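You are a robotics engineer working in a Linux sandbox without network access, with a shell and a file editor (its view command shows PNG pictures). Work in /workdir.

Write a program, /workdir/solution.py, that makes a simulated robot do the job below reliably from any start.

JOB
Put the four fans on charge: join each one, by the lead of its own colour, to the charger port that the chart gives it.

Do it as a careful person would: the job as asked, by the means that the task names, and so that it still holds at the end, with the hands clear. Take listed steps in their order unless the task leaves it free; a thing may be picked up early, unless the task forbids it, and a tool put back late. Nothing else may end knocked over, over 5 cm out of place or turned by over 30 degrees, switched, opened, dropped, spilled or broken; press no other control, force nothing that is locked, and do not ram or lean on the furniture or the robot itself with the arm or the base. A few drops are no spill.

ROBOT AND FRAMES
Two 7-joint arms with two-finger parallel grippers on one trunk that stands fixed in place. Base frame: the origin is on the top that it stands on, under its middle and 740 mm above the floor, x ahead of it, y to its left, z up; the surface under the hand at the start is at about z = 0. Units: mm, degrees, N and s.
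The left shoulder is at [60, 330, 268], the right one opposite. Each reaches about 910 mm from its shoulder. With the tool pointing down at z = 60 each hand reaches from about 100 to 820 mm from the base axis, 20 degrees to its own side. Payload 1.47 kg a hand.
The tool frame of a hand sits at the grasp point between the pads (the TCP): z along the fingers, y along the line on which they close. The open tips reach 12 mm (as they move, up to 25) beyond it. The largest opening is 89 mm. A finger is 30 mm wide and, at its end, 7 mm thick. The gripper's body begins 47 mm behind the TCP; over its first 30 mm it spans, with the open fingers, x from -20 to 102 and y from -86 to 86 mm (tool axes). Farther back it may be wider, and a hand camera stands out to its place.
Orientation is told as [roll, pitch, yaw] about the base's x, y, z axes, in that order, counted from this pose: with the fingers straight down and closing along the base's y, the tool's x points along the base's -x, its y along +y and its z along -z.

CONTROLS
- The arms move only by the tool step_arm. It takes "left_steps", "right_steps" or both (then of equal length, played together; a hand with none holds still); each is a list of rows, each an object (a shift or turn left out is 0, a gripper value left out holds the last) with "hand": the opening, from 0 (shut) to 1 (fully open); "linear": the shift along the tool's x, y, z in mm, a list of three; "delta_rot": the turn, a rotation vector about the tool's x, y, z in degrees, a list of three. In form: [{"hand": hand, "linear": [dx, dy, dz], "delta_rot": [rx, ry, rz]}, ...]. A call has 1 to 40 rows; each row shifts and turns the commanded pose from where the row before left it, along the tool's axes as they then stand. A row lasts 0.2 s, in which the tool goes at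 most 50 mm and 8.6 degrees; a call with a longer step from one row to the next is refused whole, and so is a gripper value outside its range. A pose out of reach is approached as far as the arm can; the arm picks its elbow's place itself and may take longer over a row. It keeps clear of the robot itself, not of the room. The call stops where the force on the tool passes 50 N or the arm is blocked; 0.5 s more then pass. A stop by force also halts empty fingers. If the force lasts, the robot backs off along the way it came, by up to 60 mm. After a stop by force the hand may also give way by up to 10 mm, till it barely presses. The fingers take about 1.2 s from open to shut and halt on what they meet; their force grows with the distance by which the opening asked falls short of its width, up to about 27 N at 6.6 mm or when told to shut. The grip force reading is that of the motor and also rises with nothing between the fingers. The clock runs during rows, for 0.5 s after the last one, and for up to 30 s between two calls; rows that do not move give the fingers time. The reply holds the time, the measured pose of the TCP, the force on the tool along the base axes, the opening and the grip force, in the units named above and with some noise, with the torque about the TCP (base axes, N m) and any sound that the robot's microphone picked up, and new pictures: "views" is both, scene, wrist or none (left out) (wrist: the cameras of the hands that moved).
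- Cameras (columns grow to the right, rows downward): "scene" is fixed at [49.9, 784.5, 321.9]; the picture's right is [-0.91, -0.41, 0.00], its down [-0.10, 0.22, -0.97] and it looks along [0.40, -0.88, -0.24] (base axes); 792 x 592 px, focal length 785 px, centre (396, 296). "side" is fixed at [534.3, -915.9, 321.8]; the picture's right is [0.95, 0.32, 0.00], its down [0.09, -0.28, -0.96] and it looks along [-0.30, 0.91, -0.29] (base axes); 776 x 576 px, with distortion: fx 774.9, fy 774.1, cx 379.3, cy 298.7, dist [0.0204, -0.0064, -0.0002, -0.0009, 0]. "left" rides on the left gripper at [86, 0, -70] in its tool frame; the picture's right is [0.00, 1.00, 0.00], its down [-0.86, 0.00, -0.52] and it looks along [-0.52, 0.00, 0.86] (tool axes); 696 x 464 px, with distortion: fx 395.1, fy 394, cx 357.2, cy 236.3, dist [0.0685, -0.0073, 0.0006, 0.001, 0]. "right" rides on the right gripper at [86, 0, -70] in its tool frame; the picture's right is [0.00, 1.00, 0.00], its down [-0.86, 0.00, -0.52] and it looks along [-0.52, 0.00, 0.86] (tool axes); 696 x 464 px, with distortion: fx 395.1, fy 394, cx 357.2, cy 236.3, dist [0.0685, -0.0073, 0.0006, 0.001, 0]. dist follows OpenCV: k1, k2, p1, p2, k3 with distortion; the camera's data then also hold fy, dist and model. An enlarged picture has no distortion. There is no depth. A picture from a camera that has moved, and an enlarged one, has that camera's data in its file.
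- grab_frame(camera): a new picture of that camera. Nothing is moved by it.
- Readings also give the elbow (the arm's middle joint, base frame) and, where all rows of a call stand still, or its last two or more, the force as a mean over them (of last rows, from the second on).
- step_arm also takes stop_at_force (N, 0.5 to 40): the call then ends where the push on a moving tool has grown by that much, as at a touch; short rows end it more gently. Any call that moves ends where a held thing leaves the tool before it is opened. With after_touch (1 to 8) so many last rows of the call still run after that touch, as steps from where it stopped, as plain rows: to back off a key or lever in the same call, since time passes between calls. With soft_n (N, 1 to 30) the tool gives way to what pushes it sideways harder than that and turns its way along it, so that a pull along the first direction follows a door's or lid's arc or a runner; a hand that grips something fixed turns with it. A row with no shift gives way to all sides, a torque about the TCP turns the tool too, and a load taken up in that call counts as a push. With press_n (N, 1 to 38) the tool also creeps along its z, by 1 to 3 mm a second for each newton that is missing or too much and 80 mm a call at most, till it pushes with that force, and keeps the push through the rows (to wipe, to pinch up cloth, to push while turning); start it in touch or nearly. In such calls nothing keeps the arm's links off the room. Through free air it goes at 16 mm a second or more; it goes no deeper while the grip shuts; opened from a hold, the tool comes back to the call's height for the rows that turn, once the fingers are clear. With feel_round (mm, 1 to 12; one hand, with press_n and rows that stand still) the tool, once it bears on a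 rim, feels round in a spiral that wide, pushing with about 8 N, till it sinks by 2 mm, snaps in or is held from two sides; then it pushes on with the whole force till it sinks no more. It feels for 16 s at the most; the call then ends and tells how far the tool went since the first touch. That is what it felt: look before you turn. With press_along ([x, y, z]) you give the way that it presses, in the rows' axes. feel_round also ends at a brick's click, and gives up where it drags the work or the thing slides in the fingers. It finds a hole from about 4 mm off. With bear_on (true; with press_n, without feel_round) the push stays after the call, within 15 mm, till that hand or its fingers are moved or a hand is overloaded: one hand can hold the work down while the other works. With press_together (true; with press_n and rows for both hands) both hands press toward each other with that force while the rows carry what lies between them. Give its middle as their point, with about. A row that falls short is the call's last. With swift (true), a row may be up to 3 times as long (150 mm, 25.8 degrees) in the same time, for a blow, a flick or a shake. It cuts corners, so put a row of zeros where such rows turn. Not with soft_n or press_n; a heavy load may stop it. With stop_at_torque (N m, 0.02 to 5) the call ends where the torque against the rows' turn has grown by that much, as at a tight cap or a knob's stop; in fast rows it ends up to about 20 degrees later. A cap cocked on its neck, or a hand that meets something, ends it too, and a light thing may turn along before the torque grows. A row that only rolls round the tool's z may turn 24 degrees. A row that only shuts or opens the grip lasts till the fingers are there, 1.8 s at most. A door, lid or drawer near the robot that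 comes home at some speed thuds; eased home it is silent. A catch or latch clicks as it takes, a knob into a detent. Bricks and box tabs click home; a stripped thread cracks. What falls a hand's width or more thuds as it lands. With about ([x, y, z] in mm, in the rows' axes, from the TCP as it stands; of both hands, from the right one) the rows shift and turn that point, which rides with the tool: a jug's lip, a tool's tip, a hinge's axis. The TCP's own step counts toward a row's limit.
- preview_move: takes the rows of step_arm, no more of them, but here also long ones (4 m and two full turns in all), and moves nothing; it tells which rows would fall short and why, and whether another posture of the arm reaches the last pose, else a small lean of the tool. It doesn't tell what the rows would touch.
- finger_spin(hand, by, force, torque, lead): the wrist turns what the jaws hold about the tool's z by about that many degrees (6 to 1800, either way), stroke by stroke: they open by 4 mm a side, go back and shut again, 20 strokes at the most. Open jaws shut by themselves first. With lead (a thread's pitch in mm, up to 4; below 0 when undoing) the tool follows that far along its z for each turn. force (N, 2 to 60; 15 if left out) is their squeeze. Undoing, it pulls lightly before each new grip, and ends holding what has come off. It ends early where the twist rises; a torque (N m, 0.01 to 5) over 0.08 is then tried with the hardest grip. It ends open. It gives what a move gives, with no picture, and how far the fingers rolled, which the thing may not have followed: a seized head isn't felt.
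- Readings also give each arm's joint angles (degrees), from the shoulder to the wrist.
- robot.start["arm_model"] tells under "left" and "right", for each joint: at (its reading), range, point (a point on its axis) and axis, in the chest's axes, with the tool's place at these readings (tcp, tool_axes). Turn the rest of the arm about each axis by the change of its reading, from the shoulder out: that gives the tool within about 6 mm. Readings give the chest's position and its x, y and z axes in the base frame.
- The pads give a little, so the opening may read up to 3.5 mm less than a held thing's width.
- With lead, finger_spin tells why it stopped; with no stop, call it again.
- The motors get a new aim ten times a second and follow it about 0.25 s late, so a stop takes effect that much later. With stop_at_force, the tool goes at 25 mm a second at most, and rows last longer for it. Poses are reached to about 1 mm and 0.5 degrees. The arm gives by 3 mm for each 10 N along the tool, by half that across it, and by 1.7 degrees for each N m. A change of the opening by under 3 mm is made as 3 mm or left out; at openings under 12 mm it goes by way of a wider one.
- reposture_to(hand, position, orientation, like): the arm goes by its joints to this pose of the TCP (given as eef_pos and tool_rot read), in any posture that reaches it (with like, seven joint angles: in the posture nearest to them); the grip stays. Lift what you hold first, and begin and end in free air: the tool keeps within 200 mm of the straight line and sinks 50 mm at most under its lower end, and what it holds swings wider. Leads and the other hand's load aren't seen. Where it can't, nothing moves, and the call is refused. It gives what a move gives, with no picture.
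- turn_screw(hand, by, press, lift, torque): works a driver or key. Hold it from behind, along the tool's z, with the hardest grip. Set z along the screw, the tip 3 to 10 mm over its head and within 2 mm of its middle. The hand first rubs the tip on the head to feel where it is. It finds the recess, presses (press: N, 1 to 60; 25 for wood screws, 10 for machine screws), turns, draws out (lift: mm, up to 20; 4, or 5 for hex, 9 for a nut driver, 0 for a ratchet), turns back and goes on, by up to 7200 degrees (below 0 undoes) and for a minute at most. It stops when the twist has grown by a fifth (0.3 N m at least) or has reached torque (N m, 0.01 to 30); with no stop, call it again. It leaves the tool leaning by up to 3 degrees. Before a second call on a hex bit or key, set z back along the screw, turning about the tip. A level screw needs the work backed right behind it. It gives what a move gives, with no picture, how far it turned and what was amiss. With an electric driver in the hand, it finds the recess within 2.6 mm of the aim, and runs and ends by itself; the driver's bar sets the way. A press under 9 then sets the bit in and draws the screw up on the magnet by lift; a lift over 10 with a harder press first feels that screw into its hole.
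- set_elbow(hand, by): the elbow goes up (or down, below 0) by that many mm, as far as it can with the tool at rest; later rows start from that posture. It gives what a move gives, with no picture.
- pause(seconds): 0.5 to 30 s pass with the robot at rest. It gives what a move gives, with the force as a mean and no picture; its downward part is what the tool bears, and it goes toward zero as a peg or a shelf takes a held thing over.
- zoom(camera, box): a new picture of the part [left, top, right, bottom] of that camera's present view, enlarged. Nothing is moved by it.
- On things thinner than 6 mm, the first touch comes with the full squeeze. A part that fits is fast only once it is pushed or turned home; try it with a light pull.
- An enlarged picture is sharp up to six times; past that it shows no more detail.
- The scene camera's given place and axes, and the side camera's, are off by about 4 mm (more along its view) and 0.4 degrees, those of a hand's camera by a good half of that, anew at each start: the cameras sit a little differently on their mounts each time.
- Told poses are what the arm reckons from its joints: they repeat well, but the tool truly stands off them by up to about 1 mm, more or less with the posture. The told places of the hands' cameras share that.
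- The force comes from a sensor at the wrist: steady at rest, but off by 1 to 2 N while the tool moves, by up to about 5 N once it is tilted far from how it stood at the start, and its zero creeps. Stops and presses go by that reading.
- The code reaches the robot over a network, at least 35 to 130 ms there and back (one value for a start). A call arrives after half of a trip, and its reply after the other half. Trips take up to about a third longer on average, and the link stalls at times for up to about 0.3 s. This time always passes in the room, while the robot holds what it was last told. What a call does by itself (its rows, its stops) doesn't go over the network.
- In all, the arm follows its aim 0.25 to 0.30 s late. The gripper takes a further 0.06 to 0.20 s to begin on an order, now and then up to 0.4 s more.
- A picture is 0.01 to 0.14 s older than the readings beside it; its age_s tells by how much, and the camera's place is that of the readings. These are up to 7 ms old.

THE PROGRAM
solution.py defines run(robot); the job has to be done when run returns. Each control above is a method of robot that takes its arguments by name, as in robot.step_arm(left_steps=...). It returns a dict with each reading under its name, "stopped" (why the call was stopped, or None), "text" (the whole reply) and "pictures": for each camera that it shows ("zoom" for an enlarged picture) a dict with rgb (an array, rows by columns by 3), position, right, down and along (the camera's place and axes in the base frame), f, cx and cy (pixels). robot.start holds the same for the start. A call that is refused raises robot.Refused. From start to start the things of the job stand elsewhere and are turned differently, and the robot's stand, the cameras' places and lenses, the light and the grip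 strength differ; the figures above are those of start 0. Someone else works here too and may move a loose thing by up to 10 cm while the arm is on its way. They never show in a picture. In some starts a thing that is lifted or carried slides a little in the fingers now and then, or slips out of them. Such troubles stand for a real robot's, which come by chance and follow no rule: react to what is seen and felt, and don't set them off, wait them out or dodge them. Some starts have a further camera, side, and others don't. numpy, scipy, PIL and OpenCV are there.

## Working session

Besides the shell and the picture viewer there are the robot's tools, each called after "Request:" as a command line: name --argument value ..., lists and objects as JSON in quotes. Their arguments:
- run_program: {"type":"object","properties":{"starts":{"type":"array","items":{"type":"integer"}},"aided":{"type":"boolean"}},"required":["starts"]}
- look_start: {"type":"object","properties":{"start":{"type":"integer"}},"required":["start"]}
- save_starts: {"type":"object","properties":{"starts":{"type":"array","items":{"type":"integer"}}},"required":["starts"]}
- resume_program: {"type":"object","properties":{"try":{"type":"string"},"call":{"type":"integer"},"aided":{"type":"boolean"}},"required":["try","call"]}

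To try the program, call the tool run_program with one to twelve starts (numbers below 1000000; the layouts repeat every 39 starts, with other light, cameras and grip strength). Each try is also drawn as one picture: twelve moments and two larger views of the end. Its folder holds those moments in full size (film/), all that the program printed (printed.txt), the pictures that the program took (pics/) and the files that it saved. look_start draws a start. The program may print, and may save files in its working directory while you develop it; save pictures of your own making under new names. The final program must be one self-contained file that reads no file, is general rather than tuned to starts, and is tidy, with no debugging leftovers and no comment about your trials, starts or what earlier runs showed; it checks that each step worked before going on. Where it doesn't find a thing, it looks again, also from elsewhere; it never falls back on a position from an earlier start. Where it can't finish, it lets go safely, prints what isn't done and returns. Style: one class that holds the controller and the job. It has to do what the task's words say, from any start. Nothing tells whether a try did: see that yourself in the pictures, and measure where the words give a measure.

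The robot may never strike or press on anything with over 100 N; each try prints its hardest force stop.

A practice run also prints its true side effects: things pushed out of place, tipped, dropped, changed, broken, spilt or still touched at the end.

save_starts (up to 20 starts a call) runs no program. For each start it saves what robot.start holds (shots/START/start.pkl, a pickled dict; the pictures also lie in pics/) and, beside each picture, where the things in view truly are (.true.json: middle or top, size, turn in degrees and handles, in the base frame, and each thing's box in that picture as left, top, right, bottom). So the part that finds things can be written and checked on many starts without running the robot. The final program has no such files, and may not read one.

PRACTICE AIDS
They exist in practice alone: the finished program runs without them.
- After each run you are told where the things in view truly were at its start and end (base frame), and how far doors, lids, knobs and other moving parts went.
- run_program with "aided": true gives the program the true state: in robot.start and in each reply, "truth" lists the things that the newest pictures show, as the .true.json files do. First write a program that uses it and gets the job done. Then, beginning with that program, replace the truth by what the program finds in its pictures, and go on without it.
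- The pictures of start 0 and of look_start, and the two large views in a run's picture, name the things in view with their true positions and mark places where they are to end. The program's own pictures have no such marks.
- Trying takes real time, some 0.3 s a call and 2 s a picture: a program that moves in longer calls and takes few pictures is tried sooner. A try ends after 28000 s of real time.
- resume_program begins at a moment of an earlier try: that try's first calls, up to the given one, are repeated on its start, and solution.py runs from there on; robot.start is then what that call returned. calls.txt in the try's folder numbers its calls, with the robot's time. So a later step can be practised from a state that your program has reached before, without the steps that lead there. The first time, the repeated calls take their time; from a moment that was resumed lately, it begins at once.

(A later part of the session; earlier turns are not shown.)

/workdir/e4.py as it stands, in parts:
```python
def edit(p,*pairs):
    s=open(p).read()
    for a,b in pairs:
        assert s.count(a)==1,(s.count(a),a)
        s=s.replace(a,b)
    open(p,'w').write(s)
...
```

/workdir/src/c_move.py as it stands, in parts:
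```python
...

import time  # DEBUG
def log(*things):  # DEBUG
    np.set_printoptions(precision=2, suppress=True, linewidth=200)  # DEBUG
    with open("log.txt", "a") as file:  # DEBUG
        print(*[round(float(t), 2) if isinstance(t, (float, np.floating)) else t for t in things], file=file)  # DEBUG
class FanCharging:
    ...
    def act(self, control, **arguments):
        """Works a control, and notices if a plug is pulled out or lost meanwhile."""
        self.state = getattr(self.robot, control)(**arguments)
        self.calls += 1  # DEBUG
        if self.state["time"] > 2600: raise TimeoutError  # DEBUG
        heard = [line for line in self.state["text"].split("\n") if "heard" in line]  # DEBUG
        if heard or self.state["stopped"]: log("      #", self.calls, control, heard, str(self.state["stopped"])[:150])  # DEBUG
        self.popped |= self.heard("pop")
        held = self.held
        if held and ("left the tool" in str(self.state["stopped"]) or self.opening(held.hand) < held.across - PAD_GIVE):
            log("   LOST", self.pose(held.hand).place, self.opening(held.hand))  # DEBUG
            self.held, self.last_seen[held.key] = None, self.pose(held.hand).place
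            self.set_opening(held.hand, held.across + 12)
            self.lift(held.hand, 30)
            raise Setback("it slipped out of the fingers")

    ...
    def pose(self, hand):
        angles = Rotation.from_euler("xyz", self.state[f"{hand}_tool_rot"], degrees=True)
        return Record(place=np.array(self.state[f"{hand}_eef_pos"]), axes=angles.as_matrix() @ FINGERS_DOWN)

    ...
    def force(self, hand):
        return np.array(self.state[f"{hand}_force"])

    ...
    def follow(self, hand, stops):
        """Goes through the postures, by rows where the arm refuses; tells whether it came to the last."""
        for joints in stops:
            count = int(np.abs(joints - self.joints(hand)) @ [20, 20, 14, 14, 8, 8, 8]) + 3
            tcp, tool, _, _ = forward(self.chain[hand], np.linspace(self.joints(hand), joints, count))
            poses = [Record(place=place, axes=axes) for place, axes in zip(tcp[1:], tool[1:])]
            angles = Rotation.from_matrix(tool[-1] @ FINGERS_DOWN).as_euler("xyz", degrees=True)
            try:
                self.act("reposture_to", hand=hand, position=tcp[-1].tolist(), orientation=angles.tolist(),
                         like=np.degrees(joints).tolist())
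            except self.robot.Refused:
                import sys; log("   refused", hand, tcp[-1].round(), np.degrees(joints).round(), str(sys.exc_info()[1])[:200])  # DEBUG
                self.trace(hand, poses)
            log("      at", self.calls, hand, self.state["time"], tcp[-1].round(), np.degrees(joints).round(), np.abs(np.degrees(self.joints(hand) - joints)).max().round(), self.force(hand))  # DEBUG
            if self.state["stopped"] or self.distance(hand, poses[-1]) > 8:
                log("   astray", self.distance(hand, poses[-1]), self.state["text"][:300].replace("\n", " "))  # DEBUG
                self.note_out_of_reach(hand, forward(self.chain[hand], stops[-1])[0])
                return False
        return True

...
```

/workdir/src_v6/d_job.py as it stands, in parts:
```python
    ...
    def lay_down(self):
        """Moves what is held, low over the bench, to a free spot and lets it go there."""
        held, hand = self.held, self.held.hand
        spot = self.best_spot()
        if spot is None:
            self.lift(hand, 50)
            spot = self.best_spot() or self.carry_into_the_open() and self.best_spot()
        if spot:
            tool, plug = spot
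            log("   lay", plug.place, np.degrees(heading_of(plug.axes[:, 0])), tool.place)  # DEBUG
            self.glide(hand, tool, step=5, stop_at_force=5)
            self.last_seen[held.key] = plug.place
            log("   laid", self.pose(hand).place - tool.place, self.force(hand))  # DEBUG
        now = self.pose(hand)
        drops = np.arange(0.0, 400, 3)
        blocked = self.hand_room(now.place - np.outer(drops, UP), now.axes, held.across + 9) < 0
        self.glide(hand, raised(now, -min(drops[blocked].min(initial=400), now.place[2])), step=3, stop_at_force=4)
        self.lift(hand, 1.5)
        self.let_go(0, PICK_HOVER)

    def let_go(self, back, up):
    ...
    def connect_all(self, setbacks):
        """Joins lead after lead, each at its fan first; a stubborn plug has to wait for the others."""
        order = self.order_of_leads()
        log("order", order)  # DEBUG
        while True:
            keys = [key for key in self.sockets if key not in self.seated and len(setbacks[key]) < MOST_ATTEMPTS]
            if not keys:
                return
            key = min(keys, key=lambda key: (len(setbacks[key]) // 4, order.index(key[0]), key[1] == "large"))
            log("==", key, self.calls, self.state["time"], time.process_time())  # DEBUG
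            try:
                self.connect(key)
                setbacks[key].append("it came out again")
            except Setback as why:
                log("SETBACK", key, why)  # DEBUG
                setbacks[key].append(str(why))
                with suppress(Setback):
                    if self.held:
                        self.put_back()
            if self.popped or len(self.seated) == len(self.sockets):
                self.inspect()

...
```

```bash
cd /workdir && cat src/b2_things.py
```

```text
# ---------------------------------------------------------------------------------------------
# Finding the things

def fitted_lens(lens):
    """The hand's camera where it truly sits, told by the open fingers in its picture; or None."""
    edges = (np.concatenate([FINGER_EDGES, FINGER_EDGES[:, ::-1] * [1, -1, 1]]) - lens.place) @ lens.axes
    outline = along_segments(edges[:, 0], edges[:, 1], 1.0)
    fit = fit_outline([lens], lambda rgb: -np.minimum(rgb.max(-1), 0.5), lambda eye: outline, lens.place, lens.axes,
                      [2, 2, 4, 0.0015, 0.0015, 0.002], [7, 3, 1, 0.5])
    back = lens.axes @ fit.axes.T
    if fit.support < 0.55:
        return None
    return changed(lens, place=lens.place + back @ (lens.place - fit.place), axes=back @ lens.axes)


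def slot_shade(rgb, socket):
    """What a slot lacks: colour on a fan, light on the charger."""
    return rgb.mean(-1) if socket.kind == "large" else np.maximum(tint(rgb, socket.colour), 0)


def fit_slot(view, slot):
    """The slot's exact pose from its outline, of which a lead may hide a part."""
    corners = np.array([(1, 1, 0), (1, -1, 0), (-1, -1, 0), (-1, 1, 0)]) * np.append(PLUGS[slot.kind].slot, 0) / 2
    outline = along_segments(corners, np.roll(corners, -1, 0), 0.4)
    fit = fit_outline([view], lambda rgb: -slot_shade(rgb, slot), lambda eye: outline, slot.place, slot.axes,
                      [1.5, 1.5, 1e-3, 1e-4, 1e-4, 0.02], [1.8, 1.0, 0.6])
    return changed(slot, **vars(fit))


def find_slot(view, socket, reach):
    """The socket's slot within the reach of where it is expected, or None."""
    half = np.array(PLUGS[socket.kind].slot) / 2
    step = float(np.clip(pixel_size(view, socket.place) / 2, 0.15, 0.3))
    flat, points = rectify(view, socket.place, socket.axes, half + reach + 3, step)
    shade = slot_shade(flat, socket)
    shade = shade / max(np.percentile(shade, 60), 0.03)

    def mean_over(size, shift=(0, 0)):
        blurred = cv2.blur(shade, tuple(2 * int(length / 2 / step) + 1 for length in size))
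        return np.roll(blurred, (int(round(shift[1] / step)), int(round(shift[0] / step))), (0, 1))

    sides = [mean_over((1.5, 2 * half[1] - 2), (sign * (half[0] + 1.3), 0)) for sign in (1, -1)]
    sides += [mean_over((2 * half[0] - 1, 1.5), (0, sign * (half[1] + 1.3))) for sign in (1, -1)]
    contrast = np.sort(sides, 0)[:3].mean(0) - mean_over(2 * half)
    contrast[np.linalg.norm(points - socket.place, axis=-1) > reach] = 0
    fits = []
    while contrast.max() > 0.08 and len(fits) < 4 and not any(fit.support > 0.85 for fit in fits):
        place = points[np.unravel_index(contrast.argmax(), contrast.shape)]
        fits.append(fit_slot(view, changed(socket, place=place)))
        fits[-1].contrast = contrast.max()  # DEBUG
        contrast[np.linalg.norm(points - place, axis=-1) < 3] = 0
    return max((fit for fit in fits if fit.support > 0.5), key=lambda fit: fit.support, default=None)


def landing_patch(view, socket, margin):
    """The view of where a lead would show if it lay under the plug's body, with a margin; and its points."""
    away = unit((socket.place - view.place) * [1, 1, 0])
    half = np.array([BODY_THICKNESS, PLUGS[socket.kind].width]) / 2 + 1 - 1.5 * np.abs(away @ socket.axes[:, :2])
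    return rectify(view, socket.place + 1.5 * away, socket.axes, half + margin, PATCH_STEP)


def leads_on(view, socket):
    """The colours of the leads that lie where the plug has to come down, a fan's own colour aside.

    A lead that looks too thick hangs in the air, nearer to the camera.
    """
    pixels, size = project(view, landing_patch(view, socket, -0.5)[1]), pixel_size(view, socket.place)
    blurred, found = cv2.GaussianBlur(view.rgb, (0, 0), 1.5), set()
    for colour in COLOURS:
        mask = np.uint8(colour_mask(blurred, colour))
        core = cv2.distanceTransform(mask, cv2.DIST_L2, 5) * size > 0.64 * CORD_THICKNESS
        thin = cv2.distanceTransform(np.uint8(~core), cv2.DIST_L2, 5) * size > CORD_THICKNESS
        if sample(np.float32(mask & thin), pixels).mean() > 0.08:
            found.add(colour)
    return found if socket.kind == "large" else found - {socket.colour}


def own_lead_on(view, socket):
    """Whether the edges of a lead of the fan's own colour show where the plug has to come down."""
    flat, _ = landing_patch(view, socket, 1.3)
    own = cv2.erode(np.uint8(colour_mask(flat, socket.colour)), disc(1.3 / PATCH_STEP), borderValue=0) > 0
    slope = np.hypot(*np.gradient(cv2.GaussianBlur(np.log(flat.mean(-1) + 0.02), (0, 0), 2.0), PATCH_STEP))
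    return own.mean() > 0.02 and np.percentile(slope[own], 97) > 0.125


def meeting_point(sights, expected):
    """The point nearest to the lines of sight to a slot, at about the height where it is expected."""
    weights = [(np.eye(3) - np.outer(sight.ray, sight.ray)) * sight.support ** 4 for sight in sights]
    weights.append(0.04 * np.outer(UP, UP))
    places = [sight.place for sight in sights] + [expected]
    return np.linalg.solve(sum(weights), sum(weight @ place for weight, place in zip(weights, places)))


def fan_covers(x, y):
    """A fan's footprint about its socket."""
    return (((x > -HANDLE_LENGTH) & (x < FAN_HEAD_OFFSET) & (np.abs(y) < HANDLE_HALF_WIDTH))
            | (np.hypot(x - FAN_HEAD_OFFSET, y) < FAN_HEAD_RADIUS))


def seen_middle(view, height):
    """The point of this height in the middle of the view."""
    return at_height(view, view.place + view.axes[:, 2], height)


def find_fan(view, colour):
    """The socket of the fan of this colour, or None."""
    flat, points = rectify(view, seen_middle(view, FAN_TOP), np.eye(3), (360, 360), 3.0)
    reach = FAN_HEAD_OFFSET + FAN_HEAD_RADIUS
    rough = match_shape(colour_mask(flat, colour), points, fan_covers, reach, 15, np.radians(np.arange(0, 360, 10)))
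    flat, points = rectify(view, rough.place, np.eye(3), (135, 135), 1.2)
    fan = match_shape(colour_mask(flat, colour), points, fan_covers, reach, 8,
                      rough.heading + np.radians(np.arange(-7, 8)))
    if fan.score < 0.7:
        return None
    socket = Record(kind="small", colour=colour, place=fan.place, axes=upright(fan.heading))
    slot = find_slot(view, socket, 11)
    return slot if slot and slot.support > 0.7 else socket


def find_ports(view):
    """The charger's sockets in the order of their numbers, or None.

    They are numbered from left to right as seen from the wider side of the row.
    """
    def covers(x, y):
        return (np.abs(x) < CHARGER_HALF[0]) & (np.abs(y) < CHARGER_HALF[1])

    flat, points = rectify(view, seen_middle(view, CHARGER_TOP), np.eye(3), (360, 360), 3.0)
    box = match_shape(white_mask(flat), points, covers, np.hypot(*CHARGER_HALF), 18, np.radians(np.arange(0, 180, 4)))
    along = ((PORT_COUNT - 1) / 2 - np.arange(PORT_COUNT)) * PORT_PITCH
    for heading in (box.heading, box.heading + np.pi):
        axes = upright(heading)
        slots = [find_slot(view, Record(kind="large", place=box.place + axes @ [PORT_OFFSET, y, 0], axes=axes), 11)
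                 for y in along]
        places = np.array([slot.place if slot else box.place for slot in slots])
        good = np.array([slot is not None for slot in slots])
        while good.sum() >= PORT_COUNT - 2:
            slope, middle = np.polyfit(along[good], places[good], 1)
            row = middle + along[:, None] * slope
            misses = np.linalg.norm(places - row, axis=1) * good
            if misses.max() < 1.0 and abs(np.linalg.norm(slope) - 1) < 0.03:
                axes = upright(heading_of(slope) - np.pi / 2)
                return [Record(kind="large", place=place, axes=axes) for place in row]
            good[misses.argmax()] = False
    return None


def chart_axes(heading):
    """The axes of a chart that leans back towards the heading: x to the right, y down its face."""
    up = level(heading) * np.sin(CHART_LEAN) + UP * np.cos(CHART_LEAN)
    right = np.cross(level(heading), UP)
    return np.stack([right, -up, np.cross(up, right)], 1)


def read_digit(ink):
    """The digit that the mask is most like, and how well they agree."""
    def blurred(mask):
        return cv2.GaussianBlur(cv2.resize(np.float32(mask), (18, 30), interpolation=cv2.INTER_AREA), (0, 0), 1.2).ravel()

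    likeness = {digit: np.corrcoef(blurred(ink), blurred([[c == "#" for c in row] for row in rows.split()]))[0, 1]
                for digit, rows in DIGITS.items()}
    digit = max(likeness, key=likeness.get)
    return digit, likeness[digit]


def last_glyph(view, middle, axes):
    """The mask of the last large glyph in a row of the chart and its height over the row's middle."""
    step = 0.6
    grey = rectify(view, middle + axes[:, 0] * 125, axes, (78, 26), step)[0].mean(-1)
    ink = grey < (np.percentile(grey, 8) + np.percentile(grey, 80)) / 2
    _, labels, stats, _ = cv2.connectedComponentsWithStats(ink.astype(np.uint8))
    glyphs = [(left, top, wide, tall, label) for label, (left, top, wide, tall, _) in enumerate(stats)
              if label and abs(tall * step - DIGIT_HEIGHT) < 5 and wide * step > 7 and 0 < top < len(ink) - tall]
    if len(glyphs) < 2 or max(glyphs)[2] * step > 0.8 * DIGIT_HEIGHT or max(glyphs)[0] * step < 95:
        return None
    left, top, wide, tall, label = max(glyphs)
    return labels[top:top + tall, left:left + wide] == label, (len(ink) / 2 - top - tall / 2) * step


def read_chart(view, foot, heading):
    """The chart near this foot and heading: its true ones and each colour's port; or None."""
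    def icon_covers(x, y):
        return (np.hypot(x, y) < 20) | ((x > 0) & (x < 63) & (np.abs(y) < 8))

    axes = chart_axes(heading)
    for _ in range(3):
        flat, points = rectify(view, foot - axes[:, 1] * CHART_LENGTH / 2, axes, (380, 260), 1.5)
        icons = {colour: match_shape(colour_mask(flat, colour), points, icon_covers, 65, 6, [0]) for colour in COLOURS}
        rows = dict(zip(sorted(icons, key=lambda colour: icons[colour].place[2]), CHART_ROWS))
        feet = np.array([at_height(view, icons[colour].place, row * np.cos(CHART_LEAN)) + axes[:, 1] * row
                         for colour, row in rows.items()])
        corner = np.median(feet, 0)
        foot = corner + axes[:, 0] * ICON_OFFSET
    if min(icon.score for icon in icons.values()) < 0.5 or np.abs(feet - corner).max() > 25:
        return None
    middle = corner - axes[:, 1] * np.mean(CHART_ROWS)
    readings = []
    for heading in heading + np.radians(np.arange(-24, 25, 1.5)):
        axes = chart_axes(heading)
        foot = middle + axes @ [ICON_OFFSET, np.mean(CHART_ROWS), 0]
        glyphs = [last_glyph(view, foot - axes[:, 1] * row, axes) for row in rows.values()]
        if None not in glyphs:
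            ports, likeness = zip(*(read_digit(ink) for ink, _ in glyphs))
            if min(likeness) > 0.6 and len(set(ports)) == len(ports):
                readings.append(Record(foot=foot, heading=heading, ports=dict(zip(rows, ports)),
                                       misfit=np.abs([rise for _, rise in glyphs]).sum()))
    return min(readings, key=lambda reading: reading.misfit, default=None)


def lying_plug(colour, kind, flat, middle, heading):
    """A plug that lies on the bench with the middle of its body over this point."""
    across, height = (PLUGS[kind].width, BODY_THICKNESS)[::1 if flat else -1]
    return Record(colour=colour, kind=kind, flat=flat, across=across, height=height, along=0.0, plug=None,
                  place=np.append(middle[:2], height / 2) + level(heading) * BODY_LENGTH / 2, axes=upright(heading))


def body_middle(plug):
    return plug.place - plug.axes[:, 0] * BODY_LENGTH / 2


def fit_plug(views, guess, spread, reaches):
    """The plug's pose from the outline of its body, less the part behind its boot."""
    half = np.array([BODY_LENGTH, guess.across, guess.height]) / 2 - BODY_ROUNDING
    middle = np.array([-BODY_LENGTH / 2, 0, 0])
    corners = middle + half * (2 * np.array(list(np.ndindex(2, 2, 2))) - 1)
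    around = np.array([(0, np.cos(a), np.sin(a)) for a in np.radians(np.arange(0, 360, 15))])

    def outline(eye):
        rims = np.vstack([corner + BODY_ROUNDING * around @ frame(corner - eye, [1, 0.01, 0.02]).T for corner in corners])
        sight = frame(middle - eye, [1, 0.01, 0.02])
        flat = (rims - eye) @ sight
        hull = rims[ConvexHull(flat[:, 1:] / flat[:, :1]).vertices]
        points, beside = along_segments(hull, np.roll(hull, -1, 0), 0.8)
        clear = (points[:, 0] > BODY_ROUNDING - BODY_LENGTH) | (np.abs(points @ sight[:, 1]) > 4.3)
        return points[clear], beside[clear]

    fit = fit_outline(views, lambda rgb: tint(rgb, guess.colour), outline, guess.place, guess.axes, spread, reaches)
    return changed(guess, **vars(fit))


def fit_lying(view, guess):
    """The pose of a plug that lies on the bench, from a guess that is a few mm off at most."""
    return fit_plug([view], guess, [3, 3, 0.1, 0.005, 0.005, 0.1], [3.5, 1.8, 1.0])


def fit_askew(views, guess):
    """A plug that its lead may have rolled or propped up, in the pose that the fingers will roll it to."""
    fits = [fit_plug(views, changed(guess, axes=guess.axes @ turn([roll, 0, 0])), [3, 3, 3, 0.3, 0.15, 0.1], [3.5, 1.8, 1.0, 0.6])
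            for roll in (0.0, -0.6, 0.6)]
    fit = max(fits, key=lambda fit: fit.support + 0.05 * (fit is fits[0]))
    way = fit.axes[:, 0] * [1, 1, abs(fit.axes[2, 0]) > 0.035]
    flat = guess.flat == (abs(fit.axes[2, 2]) > abs(fit.axes[2, 1]))
    plug = changed(lying_plug(guess.colour, guess.kind, flat, fit.place, 0.0), axes=frame(way, UP), support=fit.support)
    middle, resting = body_middle(fit), np.abs(plug.axes[2]) @ [BODY_LENGTH, 0, plug.height] / 2
    plug.raw = np.degrees(np.arcsin(fit.axes[2, :2])), middle[2] - resting  # DEBUG
    if middle[2] < resting + 2.5:
        middle = at_height(views[0], middle, resting)
    return changed(plug, place=middle + plug.axes[:, 0] * BODY_LENGTH / 2)


def plug_covers(x, y):
    """The footprint of a plug of middling width with its boot, about the middle of its body."""
    behind = -BODY_LENGTH / 2 - x
    return (((np.abs(x) < BODY_LENGTH / 2) & (np.abs(y) < 7.0))
            | ((behind >= 0) & (behind < BOOT_LENGTH + 6) & (np.abs(y) < 3.3 - behind / 10)))


def lead_mask(flat, colour):
    """Where a lead is in a view rectified to mm; glare leaves only the rim of a plug coloured."""
    red, green, blue = cv2.split(flat)
    faded_pink = (colour == "pink") & (green > 0.75) & (np.minimum(red, blue) > 1.045 * green)
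    mask = np.uint8(colour_mask(flat, colour) | faded_pink)
    washed_out = cv2.morphologyEx(mask, cv2.MORPH_CLOSE, disc(10)) & (flat.min(-1) > 0.55)
    return cv2.morphologyEx(mask | washed_out, cv2.MORPH_CLOSE, disc(1))


def plug_shapes(view, colour, middle, half):
    """The places and headings of the patches of this colour that are shaped like a plug."""
    flat, points = rectify(view, np.append(middle[:2], BODY_THICKNESS * 0.75), np.eye(3), half, 1.0)
    mask = lead_mask(flat, colour)
    thick = cv2.morphologyEx(mask, cv2.MORPH_OPEN, disc(3))
    _, labels, stats, centres = cv2.connectedComponentsWithStats(thick)
    for label, (column, row) in enumerate(centres.astype(int)):
        if not label or stats[label, cv2.CC_STAT_AREA] > 1500:
            continue
        near = np.s_[max(row - 60, 0):row + 61, max(column - 60, 0):column + 61]
        left = labels[near] == label
        while left.sum() > 90:
            own = mask[near] & cv2.dilate(left.astype(np.uint8), disc(18))
            shape = match_shape(own, points[near], plug_covers, 30, 4, np.radians(np.arange(0, 360, 8)))
            x, y, _ = np.moveaxis((points[near] - shape.place) @ upright(shape.heading), -1, 0)
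            body = (np.abs(x + 4) < 22) & (np.abs(y) < 11)
            if shape.score < 0.35 or not (left & body).any():
                break
            yield shape
            left &= ~body
            mask[near][body] = 0


def find_plugs(view, colour, kinds, middle, half):
    """The plugs of this colour and these kinds on the bench, within the half sizes of the middle.

    On their sides the kinds look alike, and the first of them is assumed.
    """
    found = []
    for shape in plug_shapes(view, colour, middle, half):
        size = pixel_size(view, shape.place)
        guesses = [(kind, True) for kind in kinds] + [(kinds[0], False)]
        fits = [fit_lying(view, lying_plug(colour, kind, flat, shape.place, shape.heading)) for kind, flat in guesses]
        best = max(fits, key=lambda fit: fit.support + 0.1 * fit.flat)
        best.all = np.array([f.support for f in fits])  # DEBUG
        ends = project(view, best.place - np.outer([0, BODY_LENGTH], best.axes[:, 0]))
        if best.support > 0.55 and in_picture(view, ends, 6 / size).all():
            found.append(best)
    return found


def coloured_points(view, colours):
    """Points of the bench that are hidden from the camera by things of these colours."""
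    flat, points = rectify(view, seen_middle(view, CORD_THICKNESS), np.eye(3), (380, 400), 1.5)
    mask = np.any([colour_mask(flat, colour) for colour in colours], 0)
    return points[cv2.medianBlur(mask.astype(np.uint8), 3) > 0]


def lead_points(views, colour, middle, fan):
    """Points in space that have the lead's colour in all the views, the fan of that colour aside."""
    def off_the_fan(view, points):
        x, y, _ = np.moveaxis((at_height(view, points, FAN_TOP - 12) - fan.place) @ fan.axes, -1, 0)
        return ~np.any([fan_covers(x + dx, y + dy) for dx in (-14, 0, 14) for dy in (-14, 0, 14)], 0)

    masks = []
    for view in views:
        flat, points = rectify(view, np.append(middle[:2], 0), np.eye(3), (330, 330), 1.0)
        masks.append(np.float32(lead_mask(flat, colour) & off_the_fan(view, points)))
    lines = at_height(views[0], points[masks[0] > 0], np.arange(0.0, 130, 1.5)[:, None, None])
    if not lines.size:
        return np.empty((0, 3))
    agreement = np.ones(lines.shape[:2])
    for view, mask in zip(views[1:], masks[1:]):
        agreement *= sample(cv2.GaussianBlur(mask, (0, 0), 1.5), (at_height(view, lines, 0) - points[0, 0])[..., :2])
    best = agreement.argmax(0)
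    return lines[best, np.arange(len(best))][agreement.max(0) > 0.2]


def cord_pieces(points, end):
    """Level pieces of a lead, as things to pinch, each with its distance from the end along the lead."""
    _, kept = np.unique(np.floor(points / 2.5), axis=0, return_index=True)
    points = points[kept]
    tree = cKDTree(points)
    along = dijkstra(tree.sparse_distance_matrix(tree, 11.0).tocsr(), indices=tree.query(end)[1])
    along = np.minimum(along, 100 + 2 * np.linalg.norm(points - end, axis=1))
    pieces = []
    for index in np.argsort(along):
        near = np.array(tree.query_ball_point(points[index], 15.0))
        middle = points[near].mean(0)
        if len(near) < 10 or any(np.linalg.norm(middle - body_middle(piece)) < 14 for piece in pieces):
            continue
        _, spread, (way, _, _) = np.linalg.svd(points[near] - middle, full_matrices=False)
        if spread[0] > 1.5 * spread[1] and abs(way[2]) < 0.5:
            heading = heading_of(way * -np.sign((points[near] - middle) @ way @ (along[near] - along[index]) + 1e-9))
            pieces.append(Record(place=middle + level(heading) * BODY_LENGTH / 2, axes=upright(heading),
                                 flat=True, across=CORD_THICKNESS, height=CORD_THICKNESS, along=along[index], plug=None))
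    return pieces
```

```bash
cd /workdir && cat e4.py ed.sh && cat > /tmp/ed.py <<'EOF'
from e4 import *
edit(D,
('''            log("   laid", self.pose(hand).place - tool.place, self.force(hand))  # DEBUG
        now = self.pose(hand)
        drops''','''            log("   laid", self.pose(hand).place - tool.place, self.force(hand))  # DEBUG
        self.set_down()

    def set_down(self):
        """Lowers what is held until it touches, and lets it go."""
        held, hand = self.held, self.held.hand
        now = self.pose(hand)
        drops'''),
('''            except Setback as why:
                log("SETBACK", key, why)  # DEBUG
''','''            except Exception as why:
                log("SETBACK", key, why)  # DEBUG
                if not isinstance(why, Setback): import traceback; traceback.print_exc(file=sys.stdout)  # DEBUG
'''),
('''        except Setback as why:
            print(f"Stopped: {why}.")
        except TimeoutError:  # DEBUG''','''        except Exception as why:
            print(f"Stopped: {why}.")
            import traceback; traceback.print_exc(file=sys.stdout)  # DEBUG
            with suppress(Setback):
                if self.held:
                    self.set_down()
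        except KeyboardInterrupt:  # DEBUG'''))
edit(C,("raise TimeoutError","raise KeyboardInterrupt"),("import time  # DEBUG","import time, sys  # DEBUG"),("import sys; log(","log("))
EOF
./ed.sh; grep -n "held, hand = self.held" -A3 src/d_job.py | head -40
```

```text
def edit(p,*pairs):
    s=open(p).read()
    for a,b in pairs:
        assert s.count(a)==1,(s.count(a),a)
        s=s.replace(a,b)
    open(p,'w').write(s)
def between(p,start,end,new):
    s=open(p).read(); assert s.count(start)==1,(s.count(start),start); i=s.index(start); j=s.index(end,i+1)
    open(p,'w').write(s[:i]+new+s[j:])
A,B,B2,C,D=['src/'+n+'.py' for n in ('a_head','b_see','b2_things','c_move','d_job')]
#!/bin/sh
cp /tmp/ed.py ed_.py && python ed_.py && ./build.sh
327:        held, hand = self.held, self.held.hand
328-        turns = np.radians([0, 90, 180, 270] if held.along else [0])
329-        poses = [changed(tool, axes=upright(angle) @ tool.axes) for tool, _ in self.free_spots()[::25] for angle in turns]
330-        if not (poses and self.travel(hand, *joined(self.postures(hand, pose, 30, 50) for pose in poses))):
--
339:        held, hand = self.held, self.held.hand
340-        spot = self.best_spot()
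341-        if spot is None:
342-            self.lift(hand, 50)
--
354:        held, hand = self.held, self.held.hand
355-        now = self.pose(hand)
356-        drops = np.arange(0.0, 400, 3)
357-        blocked = self.hand_room(now.place - np.outer(drops, UP), now.axes, held.across + 9) < 0
--
565:        held, hand = self.held, self.held.hand
566-        self.check_hold()
567-        if not self.travel(hand, *joined(self.seat_postures(hand, held, held.grip))):
568-            raise Setback("its socket could not be reached")
```

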